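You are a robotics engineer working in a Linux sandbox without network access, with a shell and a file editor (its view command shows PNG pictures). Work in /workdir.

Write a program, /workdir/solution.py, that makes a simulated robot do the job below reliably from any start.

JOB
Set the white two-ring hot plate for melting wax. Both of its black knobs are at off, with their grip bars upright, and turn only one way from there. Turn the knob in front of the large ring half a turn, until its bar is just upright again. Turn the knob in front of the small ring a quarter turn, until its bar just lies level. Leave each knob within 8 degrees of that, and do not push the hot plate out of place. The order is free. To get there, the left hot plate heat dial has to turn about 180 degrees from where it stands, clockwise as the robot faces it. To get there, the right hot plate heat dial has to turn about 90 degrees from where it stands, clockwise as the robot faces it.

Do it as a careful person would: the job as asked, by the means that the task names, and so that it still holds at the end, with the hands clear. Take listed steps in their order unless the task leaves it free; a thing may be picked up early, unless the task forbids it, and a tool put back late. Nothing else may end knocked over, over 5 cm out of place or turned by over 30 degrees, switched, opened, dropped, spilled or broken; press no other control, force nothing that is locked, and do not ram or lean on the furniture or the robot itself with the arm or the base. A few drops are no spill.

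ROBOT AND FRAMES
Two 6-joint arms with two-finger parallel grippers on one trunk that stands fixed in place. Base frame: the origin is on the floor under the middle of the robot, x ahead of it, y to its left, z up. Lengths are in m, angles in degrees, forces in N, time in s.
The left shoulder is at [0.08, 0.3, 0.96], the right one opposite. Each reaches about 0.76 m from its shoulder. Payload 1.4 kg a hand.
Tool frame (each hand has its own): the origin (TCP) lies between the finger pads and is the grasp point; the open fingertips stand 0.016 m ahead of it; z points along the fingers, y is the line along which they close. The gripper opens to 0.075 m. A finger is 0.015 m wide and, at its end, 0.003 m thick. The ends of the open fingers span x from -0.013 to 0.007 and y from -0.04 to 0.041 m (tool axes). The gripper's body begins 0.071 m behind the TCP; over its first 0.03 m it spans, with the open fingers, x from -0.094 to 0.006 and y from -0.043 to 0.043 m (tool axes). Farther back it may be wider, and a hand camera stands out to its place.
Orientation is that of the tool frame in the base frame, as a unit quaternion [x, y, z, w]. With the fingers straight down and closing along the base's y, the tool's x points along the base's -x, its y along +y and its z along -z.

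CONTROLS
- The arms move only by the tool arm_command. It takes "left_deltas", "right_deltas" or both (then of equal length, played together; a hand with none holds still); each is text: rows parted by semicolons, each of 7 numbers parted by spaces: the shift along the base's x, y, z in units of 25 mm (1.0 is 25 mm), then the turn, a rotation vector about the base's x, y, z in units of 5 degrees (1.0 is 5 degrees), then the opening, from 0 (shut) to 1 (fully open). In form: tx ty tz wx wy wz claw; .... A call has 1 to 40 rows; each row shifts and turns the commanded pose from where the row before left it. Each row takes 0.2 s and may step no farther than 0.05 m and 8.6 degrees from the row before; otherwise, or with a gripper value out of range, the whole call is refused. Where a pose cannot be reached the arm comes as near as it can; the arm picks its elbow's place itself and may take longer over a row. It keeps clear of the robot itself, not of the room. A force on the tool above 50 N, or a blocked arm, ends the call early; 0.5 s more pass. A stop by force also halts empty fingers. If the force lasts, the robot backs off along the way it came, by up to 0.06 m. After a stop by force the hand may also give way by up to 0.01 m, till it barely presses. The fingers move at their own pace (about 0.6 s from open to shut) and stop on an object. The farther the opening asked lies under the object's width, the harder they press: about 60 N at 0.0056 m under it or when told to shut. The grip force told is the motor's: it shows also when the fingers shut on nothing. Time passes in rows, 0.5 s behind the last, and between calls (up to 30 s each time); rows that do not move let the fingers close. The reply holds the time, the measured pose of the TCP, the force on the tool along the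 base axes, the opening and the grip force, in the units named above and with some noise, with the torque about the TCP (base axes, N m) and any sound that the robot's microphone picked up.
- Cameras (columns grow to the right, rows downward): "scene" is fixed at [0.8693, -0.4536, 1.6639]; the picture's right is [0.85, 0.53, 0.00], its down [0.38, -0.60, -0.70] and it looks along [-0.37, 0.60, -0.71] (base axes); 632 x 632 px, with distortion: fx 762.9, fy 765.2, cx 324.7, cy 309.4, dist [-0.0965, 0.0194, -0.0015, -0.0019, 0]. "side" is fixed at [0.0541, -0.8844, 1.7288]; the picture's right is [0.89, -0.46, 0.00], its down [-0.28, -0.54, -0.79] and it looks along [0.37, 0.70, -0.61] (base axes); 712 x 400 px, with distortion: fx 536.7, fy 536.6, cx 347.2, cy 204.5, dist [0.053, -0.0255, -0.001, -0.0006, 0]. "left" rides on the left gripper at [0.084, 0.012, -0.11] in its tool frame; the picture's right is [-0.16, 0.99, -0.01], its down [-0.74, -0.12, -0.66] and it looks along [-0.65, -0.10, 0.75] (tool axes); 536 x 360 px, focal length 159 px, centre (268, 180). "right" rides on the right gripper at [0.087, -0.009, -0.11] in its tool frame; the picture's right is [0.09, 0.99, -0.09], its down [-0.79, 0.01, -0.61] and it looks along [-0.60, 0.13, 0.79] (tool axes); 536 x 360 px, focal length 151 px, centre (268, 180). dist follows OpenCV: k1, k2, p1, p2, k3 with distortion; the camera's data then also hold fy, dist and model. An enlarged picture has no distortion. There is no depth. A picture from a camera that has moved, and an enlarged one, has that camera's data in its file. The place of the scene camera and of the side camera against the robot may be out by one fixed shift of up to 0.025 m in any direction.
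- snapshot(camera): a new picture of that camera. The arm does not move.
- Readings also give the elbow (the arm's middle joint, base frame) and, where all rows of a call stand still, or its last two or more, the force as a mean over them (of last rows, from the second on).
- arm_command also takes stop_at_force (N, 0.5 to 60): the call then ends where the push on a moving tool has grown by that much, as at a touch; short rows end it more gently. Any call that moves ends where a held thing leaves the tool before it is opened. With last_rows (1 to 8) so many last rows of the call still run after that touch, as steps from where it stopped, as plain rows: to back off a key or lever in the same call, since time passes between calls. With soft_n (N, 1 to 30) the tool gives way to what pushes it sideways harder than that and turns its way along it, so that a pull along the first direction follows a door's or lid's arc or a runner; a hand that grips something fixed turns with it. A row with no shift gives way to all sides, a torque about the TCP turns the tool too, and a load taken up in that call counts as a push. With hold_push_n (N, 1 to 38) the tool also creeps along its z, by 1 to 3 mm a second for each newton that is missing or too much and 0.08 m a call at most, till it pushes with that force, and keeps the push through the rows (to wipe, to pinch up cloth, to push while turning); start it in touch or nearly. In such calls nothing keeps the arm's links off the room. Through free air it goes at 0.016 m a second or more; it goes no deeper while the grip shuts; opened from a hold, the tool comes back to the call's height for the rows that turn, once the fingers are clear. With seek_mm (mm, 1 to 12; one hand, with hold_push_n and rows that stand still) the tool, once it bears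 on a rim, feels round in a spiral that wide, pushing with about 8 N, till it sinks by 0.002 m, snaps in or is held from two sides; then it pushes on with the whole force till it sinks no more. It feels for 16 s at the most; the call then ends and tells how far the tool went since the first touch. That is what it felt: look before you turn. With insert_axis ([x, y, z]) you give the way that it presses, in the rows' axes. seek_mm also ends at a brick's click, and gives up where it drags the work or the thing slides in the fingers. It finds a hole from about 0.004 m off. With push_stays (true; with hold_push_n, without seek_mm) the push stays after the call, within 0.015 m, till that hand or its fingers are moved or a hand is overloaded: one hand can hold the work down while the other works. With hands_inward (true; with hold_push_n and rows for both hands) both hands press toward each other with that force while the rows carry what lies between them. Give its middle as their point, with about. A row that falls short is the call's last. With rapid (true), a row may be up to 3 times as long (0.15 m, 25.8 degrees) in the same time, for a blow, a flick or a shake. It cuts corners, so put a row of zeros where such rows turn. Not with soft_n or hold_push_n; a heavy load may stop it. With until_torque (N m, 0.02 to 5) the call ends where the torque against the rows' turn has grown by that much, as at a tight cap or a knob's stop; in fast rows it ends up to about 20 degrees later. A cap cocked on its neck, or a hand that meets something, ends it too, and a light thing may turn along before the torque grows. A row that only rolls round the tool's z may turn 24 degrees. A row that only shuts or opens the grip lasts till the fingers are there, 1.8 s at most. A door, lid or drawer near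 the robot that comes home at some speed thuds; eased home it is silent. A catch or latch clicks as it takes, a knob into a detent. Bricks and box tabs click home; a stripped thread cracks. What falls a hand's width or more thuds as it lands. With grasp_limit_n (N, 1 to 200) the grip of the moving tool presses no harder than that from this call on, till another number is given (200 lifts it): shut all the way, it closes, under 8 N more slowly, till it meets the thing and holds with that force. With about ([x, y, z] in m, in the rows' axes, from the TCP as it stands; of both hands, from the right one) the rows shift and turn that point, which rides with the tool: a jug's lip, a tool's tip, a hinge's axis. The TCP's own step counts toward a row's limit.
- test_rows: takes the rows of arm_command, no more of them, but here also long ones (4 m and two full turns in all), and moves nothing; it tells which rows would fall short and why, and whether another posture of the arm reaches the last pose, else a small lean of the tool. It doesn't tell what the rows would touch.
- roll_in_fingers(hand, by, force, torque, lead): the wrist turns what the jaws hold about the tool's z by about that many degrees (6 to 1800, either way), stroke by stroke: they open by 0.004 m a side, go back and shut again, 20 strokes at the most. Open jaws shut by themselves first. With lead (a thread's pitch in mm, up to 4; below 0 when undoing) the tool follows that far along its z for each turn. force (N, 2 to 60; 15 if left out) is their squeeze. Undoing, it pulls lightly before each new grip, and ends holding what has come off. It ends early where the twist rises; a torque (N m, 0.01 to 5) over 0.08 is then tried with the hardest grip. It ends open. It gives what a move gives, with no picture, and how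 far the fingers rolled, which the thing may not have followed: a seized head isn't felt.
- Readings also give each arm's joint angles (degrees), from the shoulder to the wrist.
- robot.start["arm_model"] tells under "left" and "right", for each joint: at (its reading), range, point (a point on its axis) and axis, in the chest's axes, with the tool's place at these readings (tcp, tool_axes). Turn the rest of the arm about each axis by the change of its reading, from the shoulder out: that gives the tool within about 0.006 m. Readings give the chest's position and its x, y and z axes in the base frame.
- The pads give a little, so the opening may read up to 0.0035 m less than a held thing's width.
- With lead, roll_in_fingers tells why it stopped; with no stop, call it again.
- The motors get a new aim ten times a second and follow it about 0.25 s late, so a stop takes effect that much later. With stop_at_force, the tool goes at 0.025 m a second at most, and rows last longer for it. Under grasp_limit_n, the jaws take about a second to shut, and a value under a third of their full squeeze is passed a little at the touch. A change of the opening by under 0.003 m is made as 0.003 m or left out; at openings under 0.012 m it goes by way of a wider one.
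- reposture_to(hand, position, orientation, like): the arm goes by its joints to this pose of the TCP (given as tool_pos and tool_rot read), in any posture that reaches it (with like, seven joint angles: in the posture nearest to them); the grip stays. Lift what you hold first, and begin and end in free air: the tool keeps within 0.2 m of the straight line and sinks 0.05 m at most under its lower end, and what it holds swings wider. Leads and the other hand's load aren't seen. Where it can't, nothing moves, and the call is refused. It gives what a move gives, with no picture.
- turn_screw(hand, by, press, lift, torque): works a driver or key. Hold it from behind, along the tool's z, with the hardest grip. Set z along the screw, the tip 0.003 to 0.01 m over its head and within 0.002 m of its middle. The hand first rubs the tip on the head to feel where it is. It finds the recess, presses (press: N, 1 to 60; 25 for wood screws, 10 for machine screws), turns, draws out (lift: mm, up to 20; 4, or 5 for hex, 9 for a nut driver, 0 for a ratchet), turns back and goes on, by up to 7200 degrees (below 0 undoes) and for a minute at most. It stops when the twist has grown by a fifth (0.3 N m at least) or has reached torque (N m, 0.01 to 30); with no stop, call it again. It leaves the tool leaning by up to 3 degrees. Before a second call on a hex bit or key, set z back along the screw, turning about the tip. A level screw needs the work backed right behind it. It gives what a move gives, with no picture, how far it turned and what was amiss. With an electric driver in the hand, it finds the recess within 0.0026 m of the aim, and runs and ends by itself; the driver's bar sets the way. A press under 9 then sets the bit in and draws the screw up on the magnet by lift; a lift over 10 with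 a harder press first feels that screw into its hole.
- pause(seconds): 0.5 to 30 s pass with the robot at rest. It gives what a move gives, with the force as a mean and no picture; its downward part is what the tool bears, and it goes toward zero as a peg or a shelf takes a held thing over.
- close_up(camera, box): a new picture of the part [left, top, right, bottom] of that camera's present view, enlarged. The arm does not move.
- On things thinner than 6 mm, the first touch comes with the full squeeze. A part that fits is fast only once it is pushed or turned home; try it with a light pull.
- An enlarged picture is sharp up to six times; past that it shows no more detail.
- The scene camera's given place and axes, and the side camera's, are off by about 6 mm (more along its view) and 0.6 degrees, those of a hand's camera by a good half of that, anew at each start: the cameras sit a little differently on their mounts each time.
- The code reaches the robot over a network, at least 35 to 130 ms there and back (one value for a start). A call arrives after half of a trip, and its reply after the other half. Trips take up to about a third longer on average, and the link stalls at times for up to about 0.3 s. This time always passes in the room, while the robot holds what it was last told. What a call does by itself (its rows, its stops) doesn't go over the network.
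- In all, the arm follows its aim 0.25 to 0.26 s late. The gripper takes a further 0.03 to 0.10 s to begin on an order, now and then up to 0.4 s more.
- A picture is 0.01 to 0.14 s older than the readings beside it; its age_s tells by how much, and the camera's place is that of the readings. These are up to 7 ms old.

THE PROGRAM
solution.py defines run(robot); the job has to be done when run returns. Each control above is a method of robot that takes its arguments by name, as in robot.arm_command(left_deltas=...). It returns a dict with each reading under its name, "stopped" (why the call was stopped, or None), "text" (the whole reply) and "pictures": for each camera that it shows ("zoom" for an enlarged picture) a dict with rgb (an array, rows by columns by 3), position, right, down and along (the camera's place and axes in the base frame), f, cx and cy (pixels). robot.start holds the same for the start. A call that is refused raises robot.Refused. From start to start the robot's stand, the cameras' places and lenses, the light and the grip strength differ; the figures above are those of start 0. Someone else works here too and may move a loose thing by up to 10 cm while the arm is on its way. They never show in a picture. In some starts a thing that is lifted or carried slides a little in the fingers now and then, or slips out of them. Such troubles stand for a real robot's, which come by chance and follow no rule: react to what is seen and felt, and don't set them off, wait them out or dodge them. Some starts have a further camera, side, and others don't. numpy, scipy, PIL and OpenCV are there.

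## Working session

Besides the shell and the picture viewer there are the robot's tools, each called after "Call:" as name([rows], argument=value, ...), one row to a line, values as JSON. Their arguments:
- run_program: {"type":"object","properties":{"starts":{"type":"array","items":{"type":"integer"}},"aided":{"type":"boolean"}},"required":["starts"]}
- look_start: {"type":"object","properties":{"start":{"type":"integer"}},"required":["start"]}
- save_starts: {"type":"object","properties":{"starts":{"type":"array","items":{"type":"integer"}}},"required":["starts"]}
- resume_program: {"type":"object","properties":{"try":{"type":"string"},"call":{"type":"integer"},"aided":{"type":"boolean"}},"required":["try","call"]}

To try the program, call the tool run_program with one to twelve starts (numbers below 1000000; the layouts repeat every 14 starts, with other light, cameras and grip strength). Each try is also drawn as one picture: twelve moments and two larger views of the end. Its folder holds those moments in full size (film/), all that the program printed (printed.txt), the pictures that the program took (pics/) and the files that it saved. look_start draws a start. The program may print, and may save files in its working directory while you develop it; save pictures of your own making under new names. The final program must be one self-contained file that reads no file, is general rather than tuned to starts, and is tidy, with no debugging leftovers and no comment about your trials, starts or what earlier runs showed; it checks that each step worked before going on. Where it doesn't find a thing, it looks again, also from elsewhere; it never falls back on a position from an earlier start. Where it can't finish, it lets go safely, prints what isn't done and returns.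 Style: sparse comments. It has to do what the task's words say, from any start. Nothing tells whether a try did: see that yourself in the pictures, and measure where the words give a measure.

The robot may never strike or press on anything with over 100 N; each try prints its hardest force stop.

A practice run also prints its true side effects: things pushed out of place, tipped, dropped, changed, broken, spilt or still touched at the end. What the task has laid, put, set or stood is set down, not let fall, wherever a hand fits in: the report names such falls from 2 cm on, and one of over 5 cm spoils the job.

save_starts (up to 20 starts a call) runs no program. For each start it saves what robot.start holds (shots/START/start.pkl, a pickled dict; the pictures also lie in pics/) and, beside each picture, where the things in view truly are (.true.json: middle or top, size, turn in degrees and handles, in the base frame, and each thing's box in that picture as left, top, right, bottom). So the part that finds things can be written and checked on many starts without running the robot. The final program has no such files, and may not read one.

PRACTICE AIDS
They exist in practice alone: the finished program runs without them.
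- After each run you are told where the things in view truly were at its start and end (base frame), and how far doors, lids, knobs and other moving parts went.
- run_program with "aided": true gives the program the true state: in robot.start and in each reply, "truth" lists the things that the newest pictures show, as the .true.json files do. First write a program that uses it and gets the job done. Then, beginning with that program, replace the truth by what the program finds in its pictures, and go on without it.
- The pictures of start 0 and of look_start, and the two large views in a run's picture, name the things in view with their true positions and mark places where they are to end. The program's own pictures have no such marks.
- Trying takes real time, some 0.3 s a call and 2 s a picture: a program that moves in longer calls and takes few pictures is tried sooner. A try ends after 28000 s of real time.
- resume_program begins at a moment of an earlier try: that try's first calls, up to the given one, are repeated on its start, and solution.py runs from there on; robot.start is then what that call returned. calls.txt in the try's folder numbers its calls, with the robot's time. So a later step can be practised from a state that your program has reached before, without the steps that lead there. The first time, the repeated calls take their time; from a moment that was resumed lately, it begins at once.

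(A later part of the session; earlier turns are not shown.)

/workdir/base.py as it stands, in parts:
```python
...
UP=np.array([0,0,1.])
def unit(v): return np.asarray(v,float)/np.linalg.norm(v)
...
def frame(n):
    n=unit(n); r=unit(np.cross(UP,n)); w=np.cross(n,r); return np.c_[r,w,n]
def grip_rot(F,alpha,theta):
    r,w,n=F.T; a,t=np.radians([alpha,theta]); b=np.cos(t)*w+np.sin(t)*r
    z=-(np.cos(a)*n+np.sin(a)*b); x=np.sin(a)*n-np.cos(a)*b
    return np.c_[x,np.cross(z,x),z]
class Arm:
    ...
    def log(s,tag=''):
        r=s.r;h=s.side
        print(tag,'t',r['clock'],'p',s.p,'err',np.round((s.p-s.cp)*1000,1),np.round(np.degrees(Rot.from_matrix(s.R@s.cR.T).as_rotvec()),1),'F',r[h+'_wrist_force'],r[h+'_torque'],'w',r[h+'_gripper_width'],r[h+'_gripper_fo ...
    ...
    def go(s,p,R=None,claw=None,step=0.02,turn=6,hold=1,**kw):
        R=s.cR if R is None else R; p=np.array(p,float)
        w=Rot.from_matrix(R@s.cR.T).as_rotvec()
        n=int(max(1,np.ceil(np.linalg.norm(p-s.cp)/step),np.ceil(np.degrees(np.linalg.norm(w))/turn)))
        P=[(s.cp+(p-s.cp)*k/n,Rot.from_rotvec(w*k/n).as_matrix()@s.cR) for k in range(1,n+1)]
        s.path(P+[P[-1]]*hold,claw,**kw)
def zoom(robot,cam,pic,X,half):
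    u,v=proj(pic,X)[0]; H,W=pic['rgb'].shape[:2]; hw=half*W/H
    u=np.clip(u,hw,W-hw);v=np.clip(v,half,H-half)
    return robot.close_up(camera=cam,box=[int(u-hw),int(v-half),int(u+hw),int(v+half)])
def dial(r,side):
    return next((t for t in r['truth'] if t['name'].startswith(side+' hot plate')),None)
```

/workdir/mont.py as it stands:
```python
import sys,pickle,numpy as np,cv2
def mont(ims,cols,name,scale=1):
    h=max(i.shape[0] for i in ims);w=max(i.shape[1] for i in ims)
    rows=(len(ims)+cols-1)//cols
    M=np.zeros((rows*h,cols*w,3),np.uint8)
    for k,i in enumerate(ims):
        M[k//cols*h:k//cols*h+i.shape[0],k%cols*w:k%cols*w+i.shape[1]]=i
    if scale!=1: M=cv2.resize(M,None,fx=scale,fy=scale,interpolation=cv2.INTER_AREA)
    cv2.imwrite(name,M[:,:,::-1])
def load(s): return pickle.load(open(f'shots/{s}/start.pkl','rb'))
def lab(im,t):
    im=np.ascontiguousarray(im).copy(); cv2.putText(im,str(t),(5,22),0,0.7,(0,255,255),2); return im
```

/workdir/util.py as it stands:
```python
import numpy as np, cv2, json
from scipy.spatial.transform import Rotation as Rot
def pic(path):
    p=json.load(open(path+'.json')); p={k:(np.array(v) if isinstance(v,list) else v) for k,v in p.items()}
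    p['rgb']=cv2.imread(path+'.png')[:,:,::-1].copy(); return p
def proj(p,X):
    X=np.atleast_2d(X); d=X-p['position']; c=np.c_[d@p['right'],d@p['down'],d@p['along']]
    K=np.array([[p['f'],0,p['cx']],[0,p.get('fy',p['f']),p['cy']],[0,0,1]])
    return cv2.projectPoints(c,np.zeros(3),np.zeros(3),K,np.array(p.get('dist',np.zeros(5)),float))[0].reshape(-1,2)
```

View /workdir/v/m1.png

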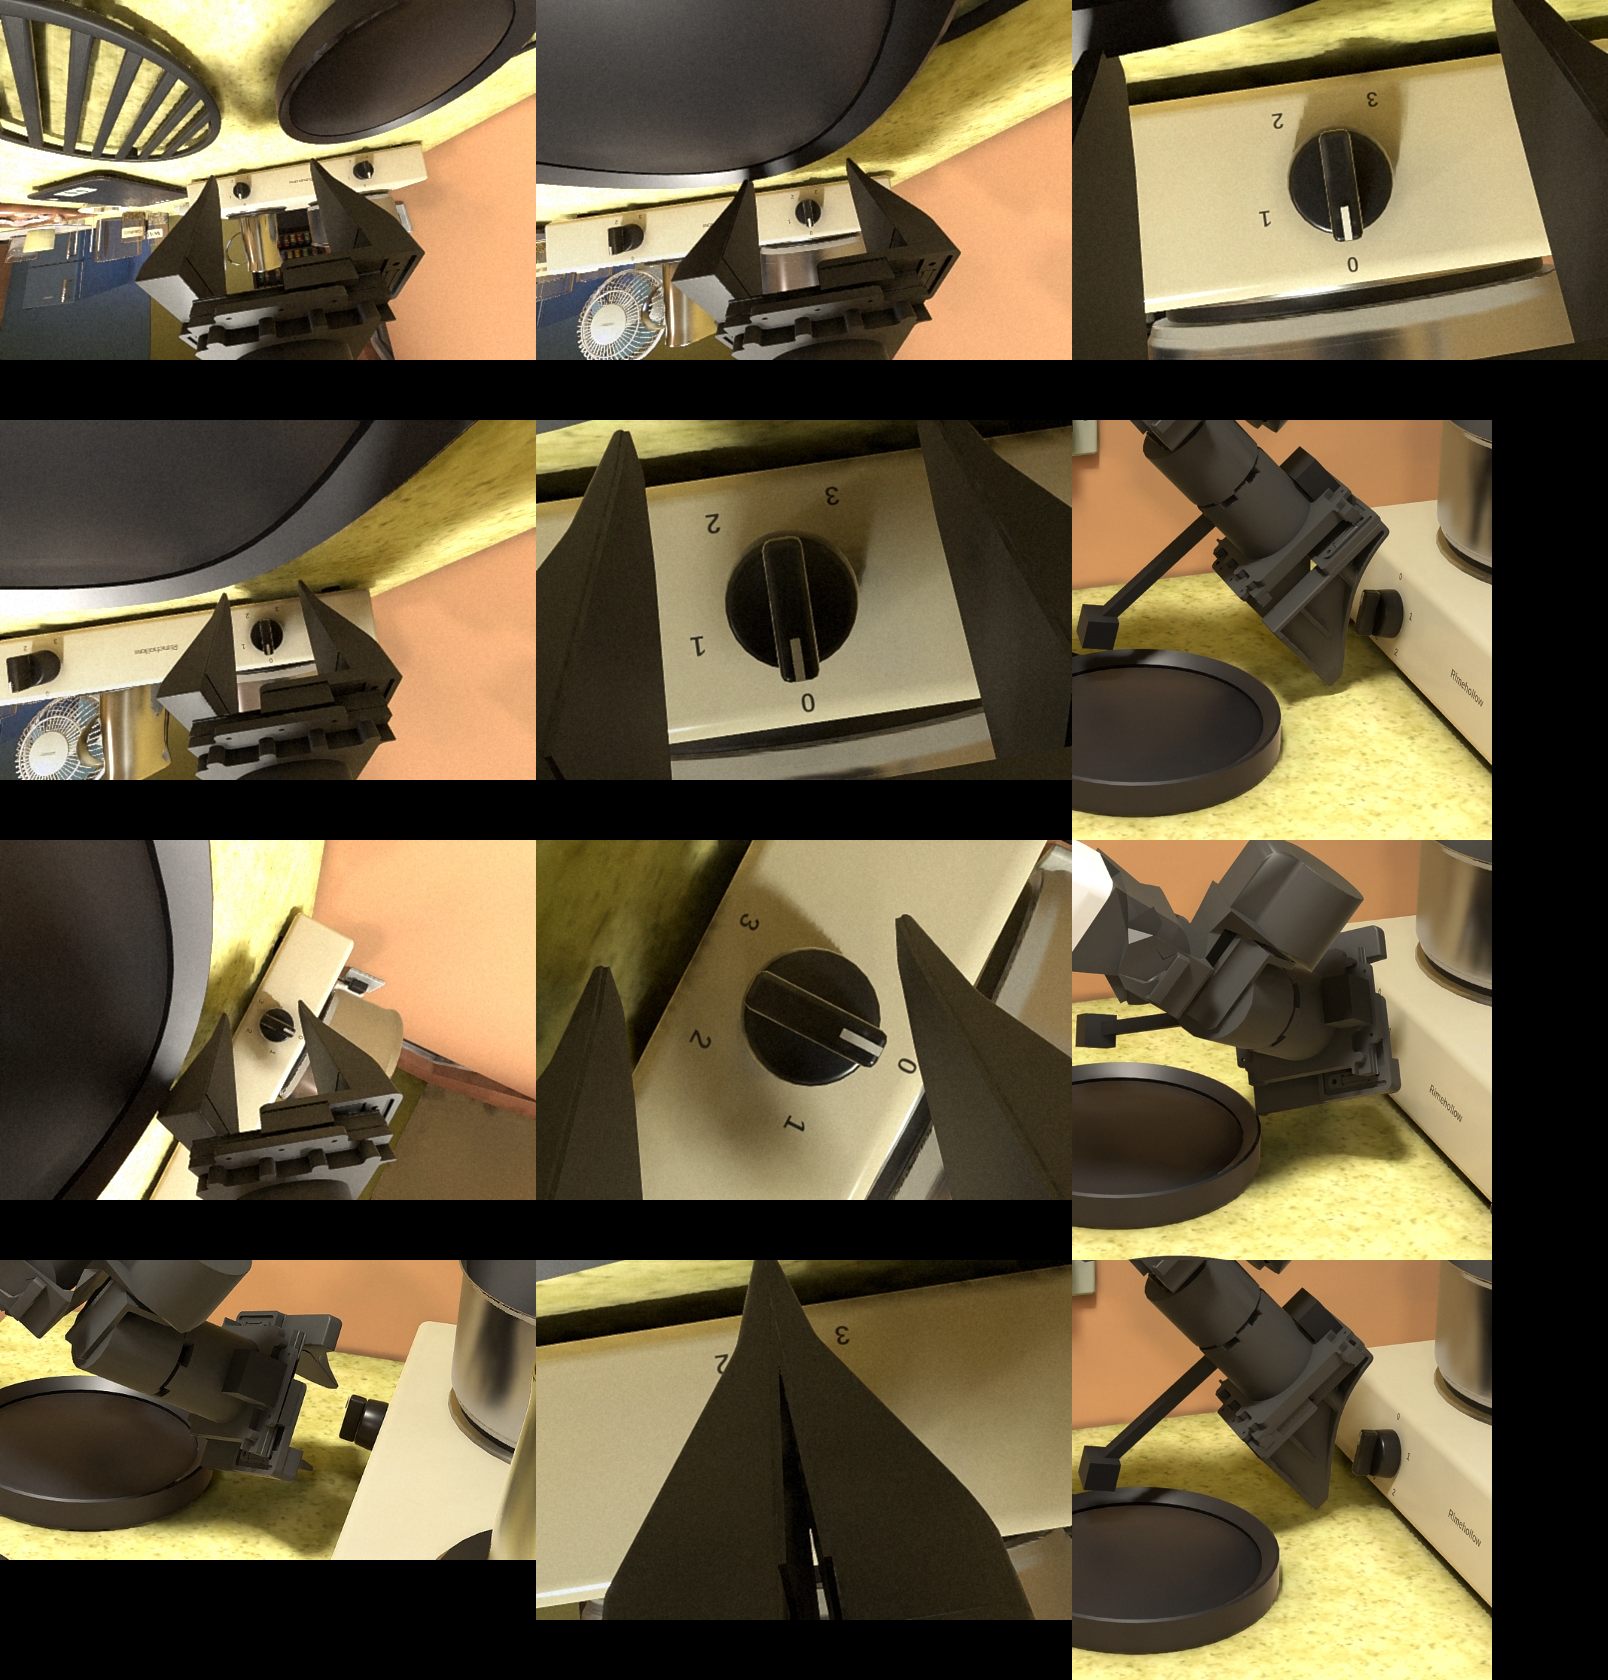

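```bash
cd /workdir; cat > t1.py <<'E'
from util import *
from mont import *
d=load(15)
R=Rot.from_quat(d['left_tool_rot']).as_matrix(); t=np.array(d['left_tool_pos']); c=d['pictures']['left']
ims=[]
for f in ('006_left','030_left'):
    p=pic('runs/003_start15/pics/'+f)
    Y,Z=np.meshgrid(np.arange(-0.1,0.1,0.00025),np.arange(0.03,-0.12,-0.00025))
    X=np.stack([0*Y+0.006,Y,Z],-1).reshape(-1,3)@R.T+t
    q=proj(c,X).reshape(*Y.shape,2).astype(np.float32)
    im=cv2.remap(p['rgb'],q[...,0]-.5,q[...,1]-.5,cv2.INTER_CUBIC); im=(255*(im/255.)**0.6).astype(np.uint8)
    im[::40]=(0,255,0); im[:,::40]=(0,255,0); im[120]=(255,0,0); im[:,400]=(255,0,0)
    ims.append(im)
# rectified panel from the scene close-ups
n=np.array([-0.98,-0.08,0.18]);n/=np.linalg.norm(n); r=np.cross([0,0,1],n);r/=np.linalg.norm(r);w=np.cross(n,r)
for f,piv in(('002_start15/pics/001_zoom',[0.66,0.399,0.959]),('002_start15/pics/002_zoom',[0.677,0.169,0.959])):
    p=pic('runs/'+f)
    U,V=np.meshgrid(np.arange(-0.1,0.1,0.00025),np.arange(0.07,-0.08,-0.00025))
    X=(U[...,None]*r+V[...,None]*w).reshape(-1,3)+piv
    q=proj(p,X).reshape(*U.shape,2).astype(np.float32)
    im=cv2.remap(p['rgb'],q[...,0]-.5,q[...,1]-.5,cv2.INTER_CUBIC); im=(255*(im/255.)**0.6).astype(np.uint8)
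    im[::40]=(0,255,0); im[:,::40]=(0,255,0); im[280]=(255,0,0); im[:,400]=(255,0,0)
    ims.append(im)
mont(ims,2,'v/m1.png')
E
python3 t1.py
```

```text
(no output)
```

View /workdir/v/m1.png

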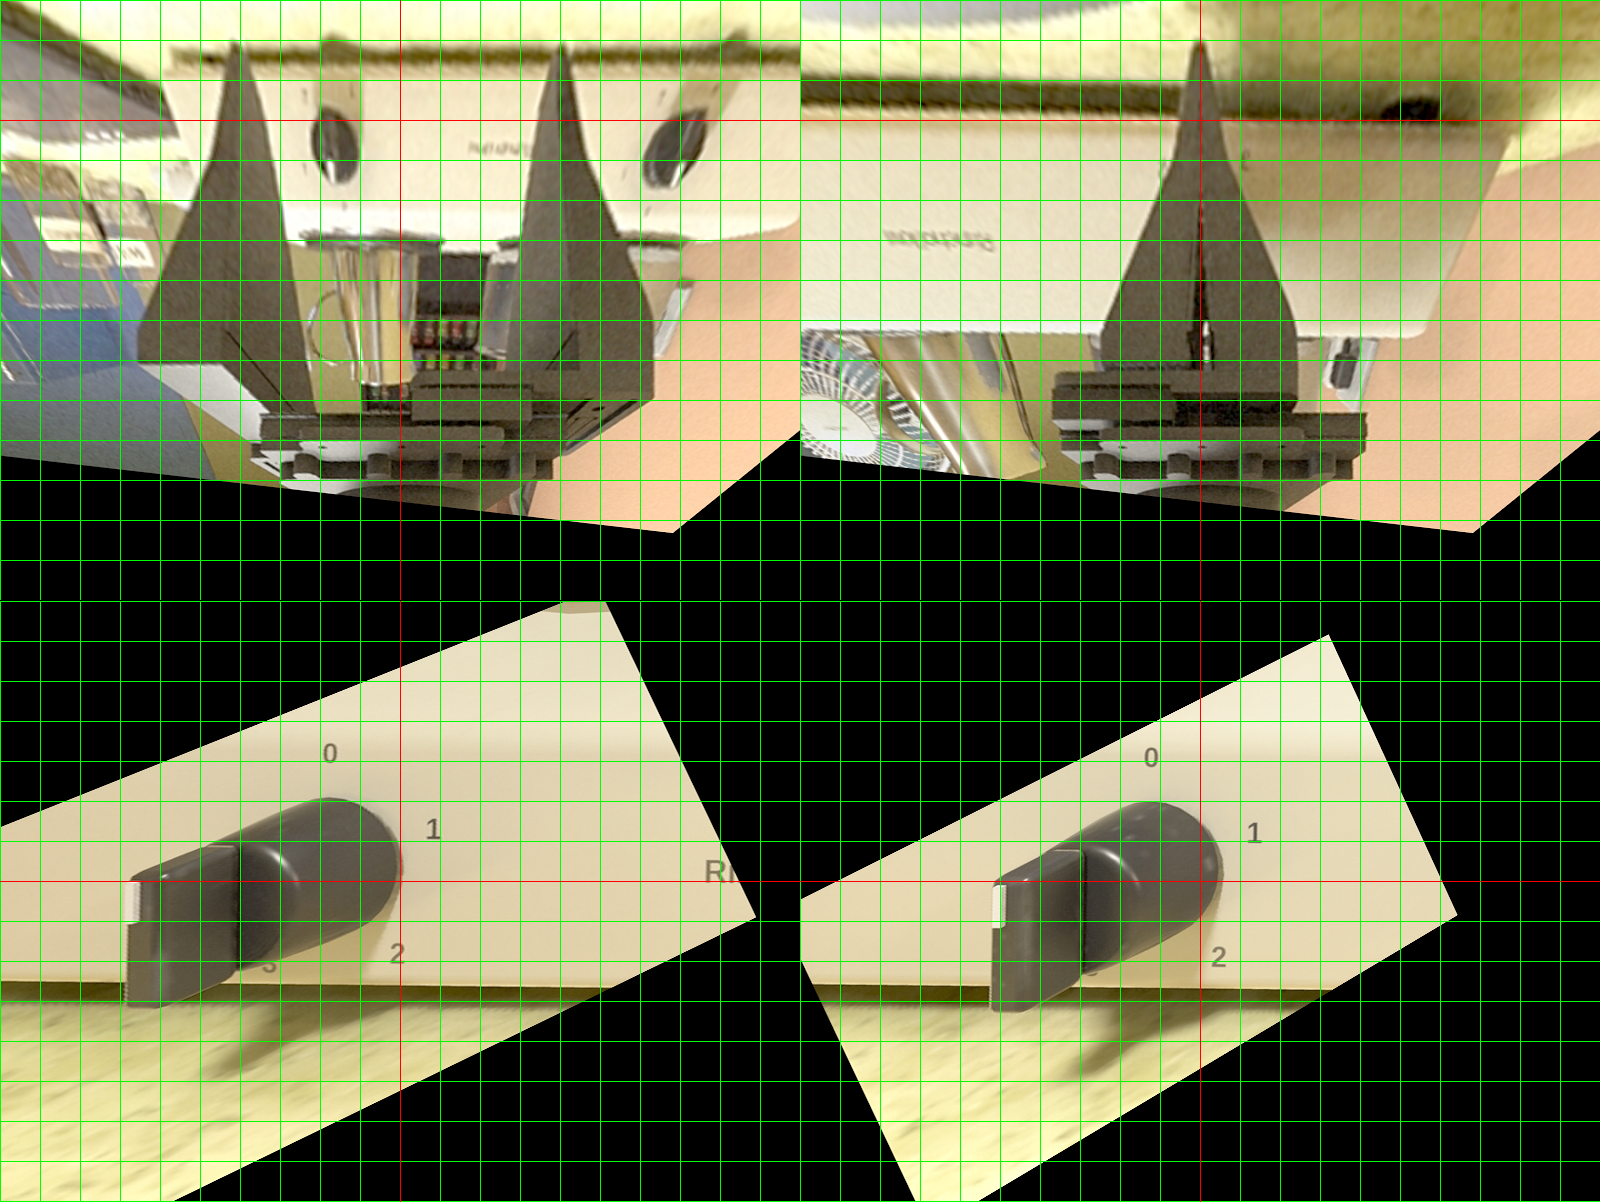

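```bash
cd /workdir; cat > feas.py <<'E'
from base import *
from mont import load
import json
def ik(side,p,R):
    sg=1 if side=='left' else -1
    W=p+R@[-0.044,0,-0.1654]-[0.06,0.3*sg,0.96]
    yaw=np.arctan2(W[1],W[0]); Rz=Rot.from_euler('z',yaw).as_matrix()
    L=Rz.T@R; z=L[:,2]
    pit=np.arctan2(z[0],z[2]); side_=np.arcsin(z[1])
    a6=np.array([np.cos(pit),0,-np.sin(pit)])
    roll=np.arctan2(np.cross(a6,L[:,0])@z,a6@L[:,0])
    r=np.hypot(*W[:2])-0.02-0.074*np.sin(pit); h=W[2]-0.074*np.cos(pit)
    d=np.hypot(r,h); c=(d*d-0.264**2-0.2523**2)/(2*0.264*0.2523)
    if c>1: return None,d
    e=np.arccos(c); q2=np.arctan2(r,h)-np.arctan2(0.2523*np.sin(e),0.264+0.2523*c)
    q=np.degrees([-sg*yaw,q2,0,e+0.24,pit%(2*np.pi)-q2-e-0.24,np.pi/2+sg*side_,roll])
    return q,d
def hull(w):
    P=[]
    for s in(-1,1):
        for x,y,z in((0.006,0.003,0.017),(-0.005,0.003,0.017),(0.006,0.007,-0.01),(0.006,0.024,-0.05),(0.006,0.024,-0.07),(-0.094,0.024,-0.05),(-0.094,0.024,-0.07),(-0.05,0.015,-0.035),(-0.05,0.024,-0.05),(-0.03,0.006,-0.013)):
            P.append([x,s*(y+w/2),z])
        for x in(0.006,-0.044,-0.094):
            for z in(-0.071,-0.09): P.append([x,s*0.043,z])
    for z in(-0.1,-0.14,-0.19):
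        for a in np.arange(8)*np.pi/4: P.append([-0.044+0.029*np.cos(a),0.029*np.sin(a),z])
    return np.array(P)
H=hull(0.056)
def clear(piv,F,p,R,side='left'):
    n=F[:,2]; f=unit([n[0],n[1],0]); r=F[:,0]
    P=np.vstack([H,[0.093,0.008 if side=='left' else -0.008,-0.12]])@R.T+p-piv; rad=np.r_[np.zeros(len(H)),0.016]
    ff,rr,hh=P@f,P@r,P[:,2]+0.041
    counter=hh-rad
    def box(a,b): return np.where((a>0)&(b>0),np.hypot(a,b),np.maximum(a,b))
    low=box(0.10-ff,hh-0.023)-rad
    far=np.linalg.norm(P+piv-p,axis=1)>0.05
    plate=box(P@n,hh-0.075)[far]
    pan=box(np.hypot(ff+0.141,rr)-0.105,hh-0.198)
    return np.array([counter.min(),low.min(),plate.min(),pan.min()])
if __name__=='__main__':
    F=frame([-0.984,0,0.18]); TH=list(range(-60,91,10))
    print('clear  ',' '.join('%4d'%t for t in TH))
    for al in range(10,56,5):
        print(al,'    ',' '.join('%3d'%(1000*(c:=clear(np.zeros(3),F,F[:,2]*0.020,grip_rot(F,al,t))).min())+'clpP'[c.argmin()] for t in TH))
    for s in (0,1,7,9,10):
        T=json.load(open(f'shots/{s}/pics/000_scene.true.json'))['things']
        for k,side in((0,'left'),(1,'left'),(1,'right')):
            t=T[k]; F=frame(t['axis']); piv=np.array(t['pivot'])
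            print(s,t['name'][:5],side,piv)
            for al in (20,25,30,35,40):
                print('  ',al,' ',' '.join('%4d'%(1000*(0.5163-ik(side,piv+F[:,2]*0.02,grip_rot(F,al,t))[1])) for t in TH))
    d=load(1); print(ik('left',np.array(d['left_tool_pos']),Rot.from_quat(d['left_tool_rot']).as_matrix()),d['left_joint angles'])
    d=load(3); print(ik('right',np.array(d['right_tool_pos']),Rot.from_quat(d['right_tool_rot']).as_matrix()),d['right_joint angles'])
E
python3 feas.py
```

```text
clear    -60  -50  -40  -30  -20  -10    0   10   20   30   40   50   60   70   80   90
10      -11l -20l -28l -34l -38l -40l -39l -37l -32l -26l -18l  -8l   1l   1l  -2l  -6l
15       -4l -12l -18l -23l -26l -27l -27l -24l -20l -15l  -8l   0l   5l   3l  -1l  -4l
20        2l  -3l  -8l -11l -13l -14l -13l -11l  -8l  -3l   1l   8l   7l   5l   0l  -5l
25        8l   4l   1l   0l  -1l  -1l   0l   1l   3l   7l  12l  10c   9l   7l   0l  -5l
30        9c  10c  12l  11l  10l  11l  12l  14l  16l  15c  12c  10c   9c   9c   1l  -7c
35        7p   7p  12c  14c  18c  23c  25l  23c  18c  14c  12c   7p   7p   7p   1l  -8c
40       -2p  -2p  11p  13P  13P  18P  25P  18P  13P  13P  11p  -2p  -2p  -2p  -2p -10c
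45      -11p -10p   7p   4P   5P  10P  18P  10P   5P   4P   7p -10p -11p -11p -11p -12c
50      -19p -14p   0P  -3P  -2P   2P  10P   2P  -2P  -3P   0P -14p -19p -19p -19p -19p
55      -28p -18p  -8P -11P  -9P  -4P   4P  -4P  -9P -11P  -8P -18p -28p -28p -28p -28p
0 left  left [0.766 0.194 0.953]
   20     29   22   16   11    6    3    2    1    2    4    8   12   18   24   30   36
   25     15    7    0   -6  -11  -14  -16  -17  -15  -13   -9   -3    3   10   18   25
   30      0   -9  -17  -24  -30  -33  -36  -36  -35  -32  -27  -21  -13   -4    4   12
   35    -16  -27  -36  -44  -49  -54  -56  -57  -55  -52  -47  -40  -31  -21  -10    0
   40    -34  -46  -56  -64  -70  -74  -77  -77  -76  -73  -68  -60  -51  -39  -26  -14
0 right left [ 0.742 -0.034  0.953]
   20      6   -4  -14  -25  -35  -45  -53  -60  -66  -70  -72  -72  -70  -67  -61  -55
   25     -2  -14  -26  -38  -50  -61  -71  -79  -86  -90  -93  -93  -90  -85  -78  -70
   30    -12  -26  -39  -53  -66  -79  -89  -99 -106 -111 -114 -114 -111 -105  -96  -85
   35    -24  -39  -54  -69  -83  -97 -109 -119 -127 -133 -137 -137 -134 -127 -115 -101
   40    -37  -53  -69  -86 -101 -115 -128 -139 -149 -155 -160 -161 -159 -151 -138 -119
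0 right right [ 0.742 -0.034  0.953]
   20    -67  -68  -66  -62  -55  -47  -37  -26  -14   -1   11   23   35   45   54   60
   25    -89  -90  -88  -83  -75  -66  -54  -42  -28  -13    1   15   28   40   50   57
   30   -113 -113 -110 -104  -96  -85  -72  -58  -43  -26  -10    5   20   34   45   53
   35   -138 -138 -134 -127 -117 -105  -91  -75  -58  -41  -23   -5   11   26   38   47
   40   -165 -163 -157 -149 -138 -125 -109  -93  -75  -56  -37  -17    0   16   30   39
1 left  left [0.66  0.399 0.959]
   20    113  107  102   99   97   97   98  101  105  110  117  124  132  140  148  155
   25     96   89   84   80   78   77   79   82   87   93  100  109  118  128  137  145
   30     78   70   64   60   57   57   59   62   67   74   82   92  103  114  124  134
   35     59   50   43   39   36   36   38   42   47   54   63   74   86   98  111  122
   40     38   28   21   17   15   15   17   21   26   34   43   55   68   82   96  109
1 right left [0.677 0.169 0.959]
   20    127  116  106   95   86   77   69   63   59   56   55   57   60   65   71   78
   25    116  104   92   80   69   59   50   44   38   35   35   36   40   47   55   64
   30    104   91   77   64   51   40   31   23   17   14   13   14   19   27   37   48
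   35     91   76   61   46   33   21   11    3   -3   -7   -9   -8   -3    5   18   33
   40     76   60   44   28   14    2   -8  -17  -25  -30  -32  -32  -27  -18   -3   15
1 right right [0.677 0.169 0.959]
   20   -128 -128 -125 -119 -111 -101  -89  -76  -63  -48  -34  -20   -8    2   11   18
   25   -152 -152 -148 -141 -131 -120 -106  -91  -75  -59  -43  -27  -12    0    9   17
   30   -178 -176 -171 -163 -152 -138 -123 -107  -89  -71  -53  -35  -19   -4    6   14
   35   -205 -202 -195 -185 -172 -158 -141 -123 -104  -84  -64  -44  -26  -11    1   10
   40   -233 -227 -218 -207 -193 -177 -159 -139 -119  -97  -76  -55  -35  -18   -4    4
7 left  left [0.627 0.28  0.944]
   20    170  163  156  151  147  144  142  142  143  146  150  155  161  168  175  181
   25    155  146  139  133  128  124  123  122  124  127  132  138  145  153  161  169
   30    138  128  120  113  108  104  102  102  104  107  112  119  127  137  147  156
   35    120  109  100   93   87   84   81   81   83   86   91   99  108  120  132  142
   40    101   89   80   72   66   62   60   60   61   65   70   78   88  101  115  128
7 right left [0.628 0.05  0.944]
   20    145  133  121  109   96   85   75   66   58   53   50   49   50   54   59   66
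   25    137  123  109   95   81   68   57   46   38   32   28   26   28   33   41   50
   30    127  112   96   81   65   51   38   27   17   10    5    3    4   10   20   33
   35    116  100   82   65   49   33   19    6   -3  -12  -18  -21  -20  -15   -3   14
   40    104   86   67   49   31   15    0  -13  -24  -34  -41  -46  -47  -43  -32   -8
7 right right [0.628 0.05  0.944]
   20    -21  -21  -18  -12   -3    6   18   31   45   59   73   87  100  111  120  126
   25    -46  -45  -41  -33  -24  -12    1   15   31   48   64   80   95  108  118  125
   30    -72  -70  -64  -56  -44  -31  -16    0   17   36   54   72   88  103  114  122
   35    -99  -95  -88  -78  -65  -50  -34  -16    2   22   42   62   80   96  109  117
   40   -127 -121 -111 -100  -86  -70  -52  -32  -12    8   30   51   70   88  102  111
9 left  left [0.698 0.247 0.945]
   20    103   96   89   84   79   76   74   73   73   75   79   83   88   94  101  107
   25     89   80   73   66   61   57   55   54   54   57   60   66   72   80   87   95
   30     73   64   55   48   42   38   35   34   34   37   41   47   55   64   73   82
   35     56   46   36   28   22   17   14   13   14   16   21   28   36   47   58   68
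   40     38   26   16    8    1   -3   -6   -7   -6   -4    0    7   16   28   42   54
9 right left [0.694 0.017 0.945]
   20     72   61   50   38   27   16    6   -1   -8  -13  -16  -17  -15  -12   -7    0
   25     64   52   38   25   12    0  -10  -20  -28  -34  -37  -38  -36  -31  -24  -16
   30     55   40   26   11   -3  -16  -29  -39  -48  -55  -59  -61  -59  -53  -43  -32
   35     44   28   12   -4  -19  -34  -48  -60  -70  -77  -82  -85  -83  -77  -65  -49
   40     31   14   -2  -20  -37  -53  -67  -80  -91 -100 -106 -109 -109 -104  -91  -69
9 right right [0.694 0.017 0.945]
   20    -46  -46  -44  -39  -33  -24  -14   -2    9   22   35   48   59   70   78   84
   25    -68  -69  -66  -61  -53  -43  -31  -18   -4   10   25   39   53   65   74   81
   30    -92  -92  -89  -82  -73  -62  -49  -34  -19   -2   13   30   45   58   69   77
   35   -118 -117 -112 -105  -94  -82  -67  -51  -34  -16    1   19   36   51   63   71
   40   -145 -142 -136 -127 -115 -101  -86  -69  -51  -31  -12    7   25   41   55   64
10 left  left [0.709 0.229 0.957]
   20     83   77   71   66   62   59   58   58   60   63   68   73   79   86   93   99
   25     68   60   53   48   43   40   39   39   41   45   50   56   64   72   80   88
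   30     52   43   35   28   24   20   19   19   22   25   31   38   47   57   67   76
   35     35   24   15    8    3    0   -1    0    1    5   11   19   29   40   52   63
   40     16    4   -4  -11  -17  -20  -22  -21  -19  -15   -9    0   10   23   37   49
10 right left [0.689 0.    0.957]
   20     66   55   44   33   23   13    4   -2   -8  -12  -14  -14  -12   -8   -2    4
   25     57   45   32   19    7   -3  -13  -22  -28  -33  -35  -35  -32  -26  -19  -10
   30     46   32   18    4   -8  -21  -32  -41  -49  -54  -57  -57  -54  -47  -37  -26
   35     35   19    3  -11  -26  -39  -51  -62  -70  -76  -80  -80  -77  -70  -57  -42
   40     22    5  -11  -28  -44  -58  -71  -82  -92  -99 -103 -104 -102  -95  -81  -60
10 right right [0.689 0.    0.957]
   20    -48  -48  -45  -40  -32  -23  -11    0   14   28   42   56   69   80   89   96
   25    -72  -72  -68  -62  -53  -42  -29  -14    0   16   33   48   63   76   86   94
   30    -97  -96  -92  -84  -74  -61  -46  -30  -13    4   22   39   56   71   82   91
   35   -124 -122 -115 -106  -94  -80  -64  -47  -28   -9   10   29   47   64   77   86
   40   -152 -147 -139 -128 -115 -100  -83  -64  -44  -23   -2   18   38   55   70   79
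(array([-36.2147,   1.323 ,   0.    ,  91.0138,  87.4527,  89.7051,  35.8704]), np.float64(0.403388484933042)) [-36.2, 1.4, 0.0, 90.8, 87.6, 89.7, -35.9]
(array([-36.1492,   1.1817,   0.    ,  91.0257,  86.9742,  90.5374, -36.153 ]), np.float64(0.40335500661906465)) [-36.2, 1.2, 0.0, 90.7, 87.2, 90.5, -36.2]
```

```bash
cd /workdir; cat base.py > solution.py; cat >> solution.py <<'E'
def run(robot):
    s=robot.start; D=[]
    def shot(a,tag,X=None,m=0.04):
        p=robot.snapshot(camera=a.side)['pictures'][a.side]
        z=[]
        for x in (X if X is not None else []):
            half=max(30,m*p['f']/((x-p['position'])@p['along']))
            z.append(zoom(robot,a.side,p,x,half)['pictures']['zoom'])
        D.append(dict(tag=tag,side=a.side,p=a.p,R=a.R,w=a.r[a.side+'_gripper_width'],wide=p,zoom=z,q=a.r[a.side+'_joint angles']))
    K=[dial(s,'left'),dial(s,'right')]
    P=[np.array(k['pivot']) for k in K]
    d=unit(P[1]-P[0]); n=np.cross(d,UP)*0.984+0.18*UP; F=frame(n)
    for side,i,ths in(('left',0,(0,-20,40)),('right',1,(45,55))):
        a=Arm(robot,side); sg=1 if i==0 else -1
        if i==1 and P[1][1]>0.1: continue
        if a.cp[2]<1.0: a.go([a.cp[0],a.cp[1],1.01])
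        a.go([0.42,0.2*sg,1.09],grip_rot(frame([-1,0,0]),40,0)); a.log('look')
        shot(a,'look',P if i==0 else None)
        for dd,th,cl in [(0.08,ths[0],1)]+[(0.045,t,0.7) for t in ths]:
            a.go(P[i]+F[:,2]*dd+[0,0,0.01],grip_rot(F,31,th),cl); a.log('pre')
            if 'out of reach' in a.r['text']: print('OUT'); break
            shot(a,(i,dd,th),[P[i]])
        a.go([0.42,0.25*sg,1.09],grip_rot(frame([-1,0,0]),40,0))
    pickle.dump(dict(P=P,F=F,D=D),open('data.pkl','wb'))
E
```

```text
(no output)
```

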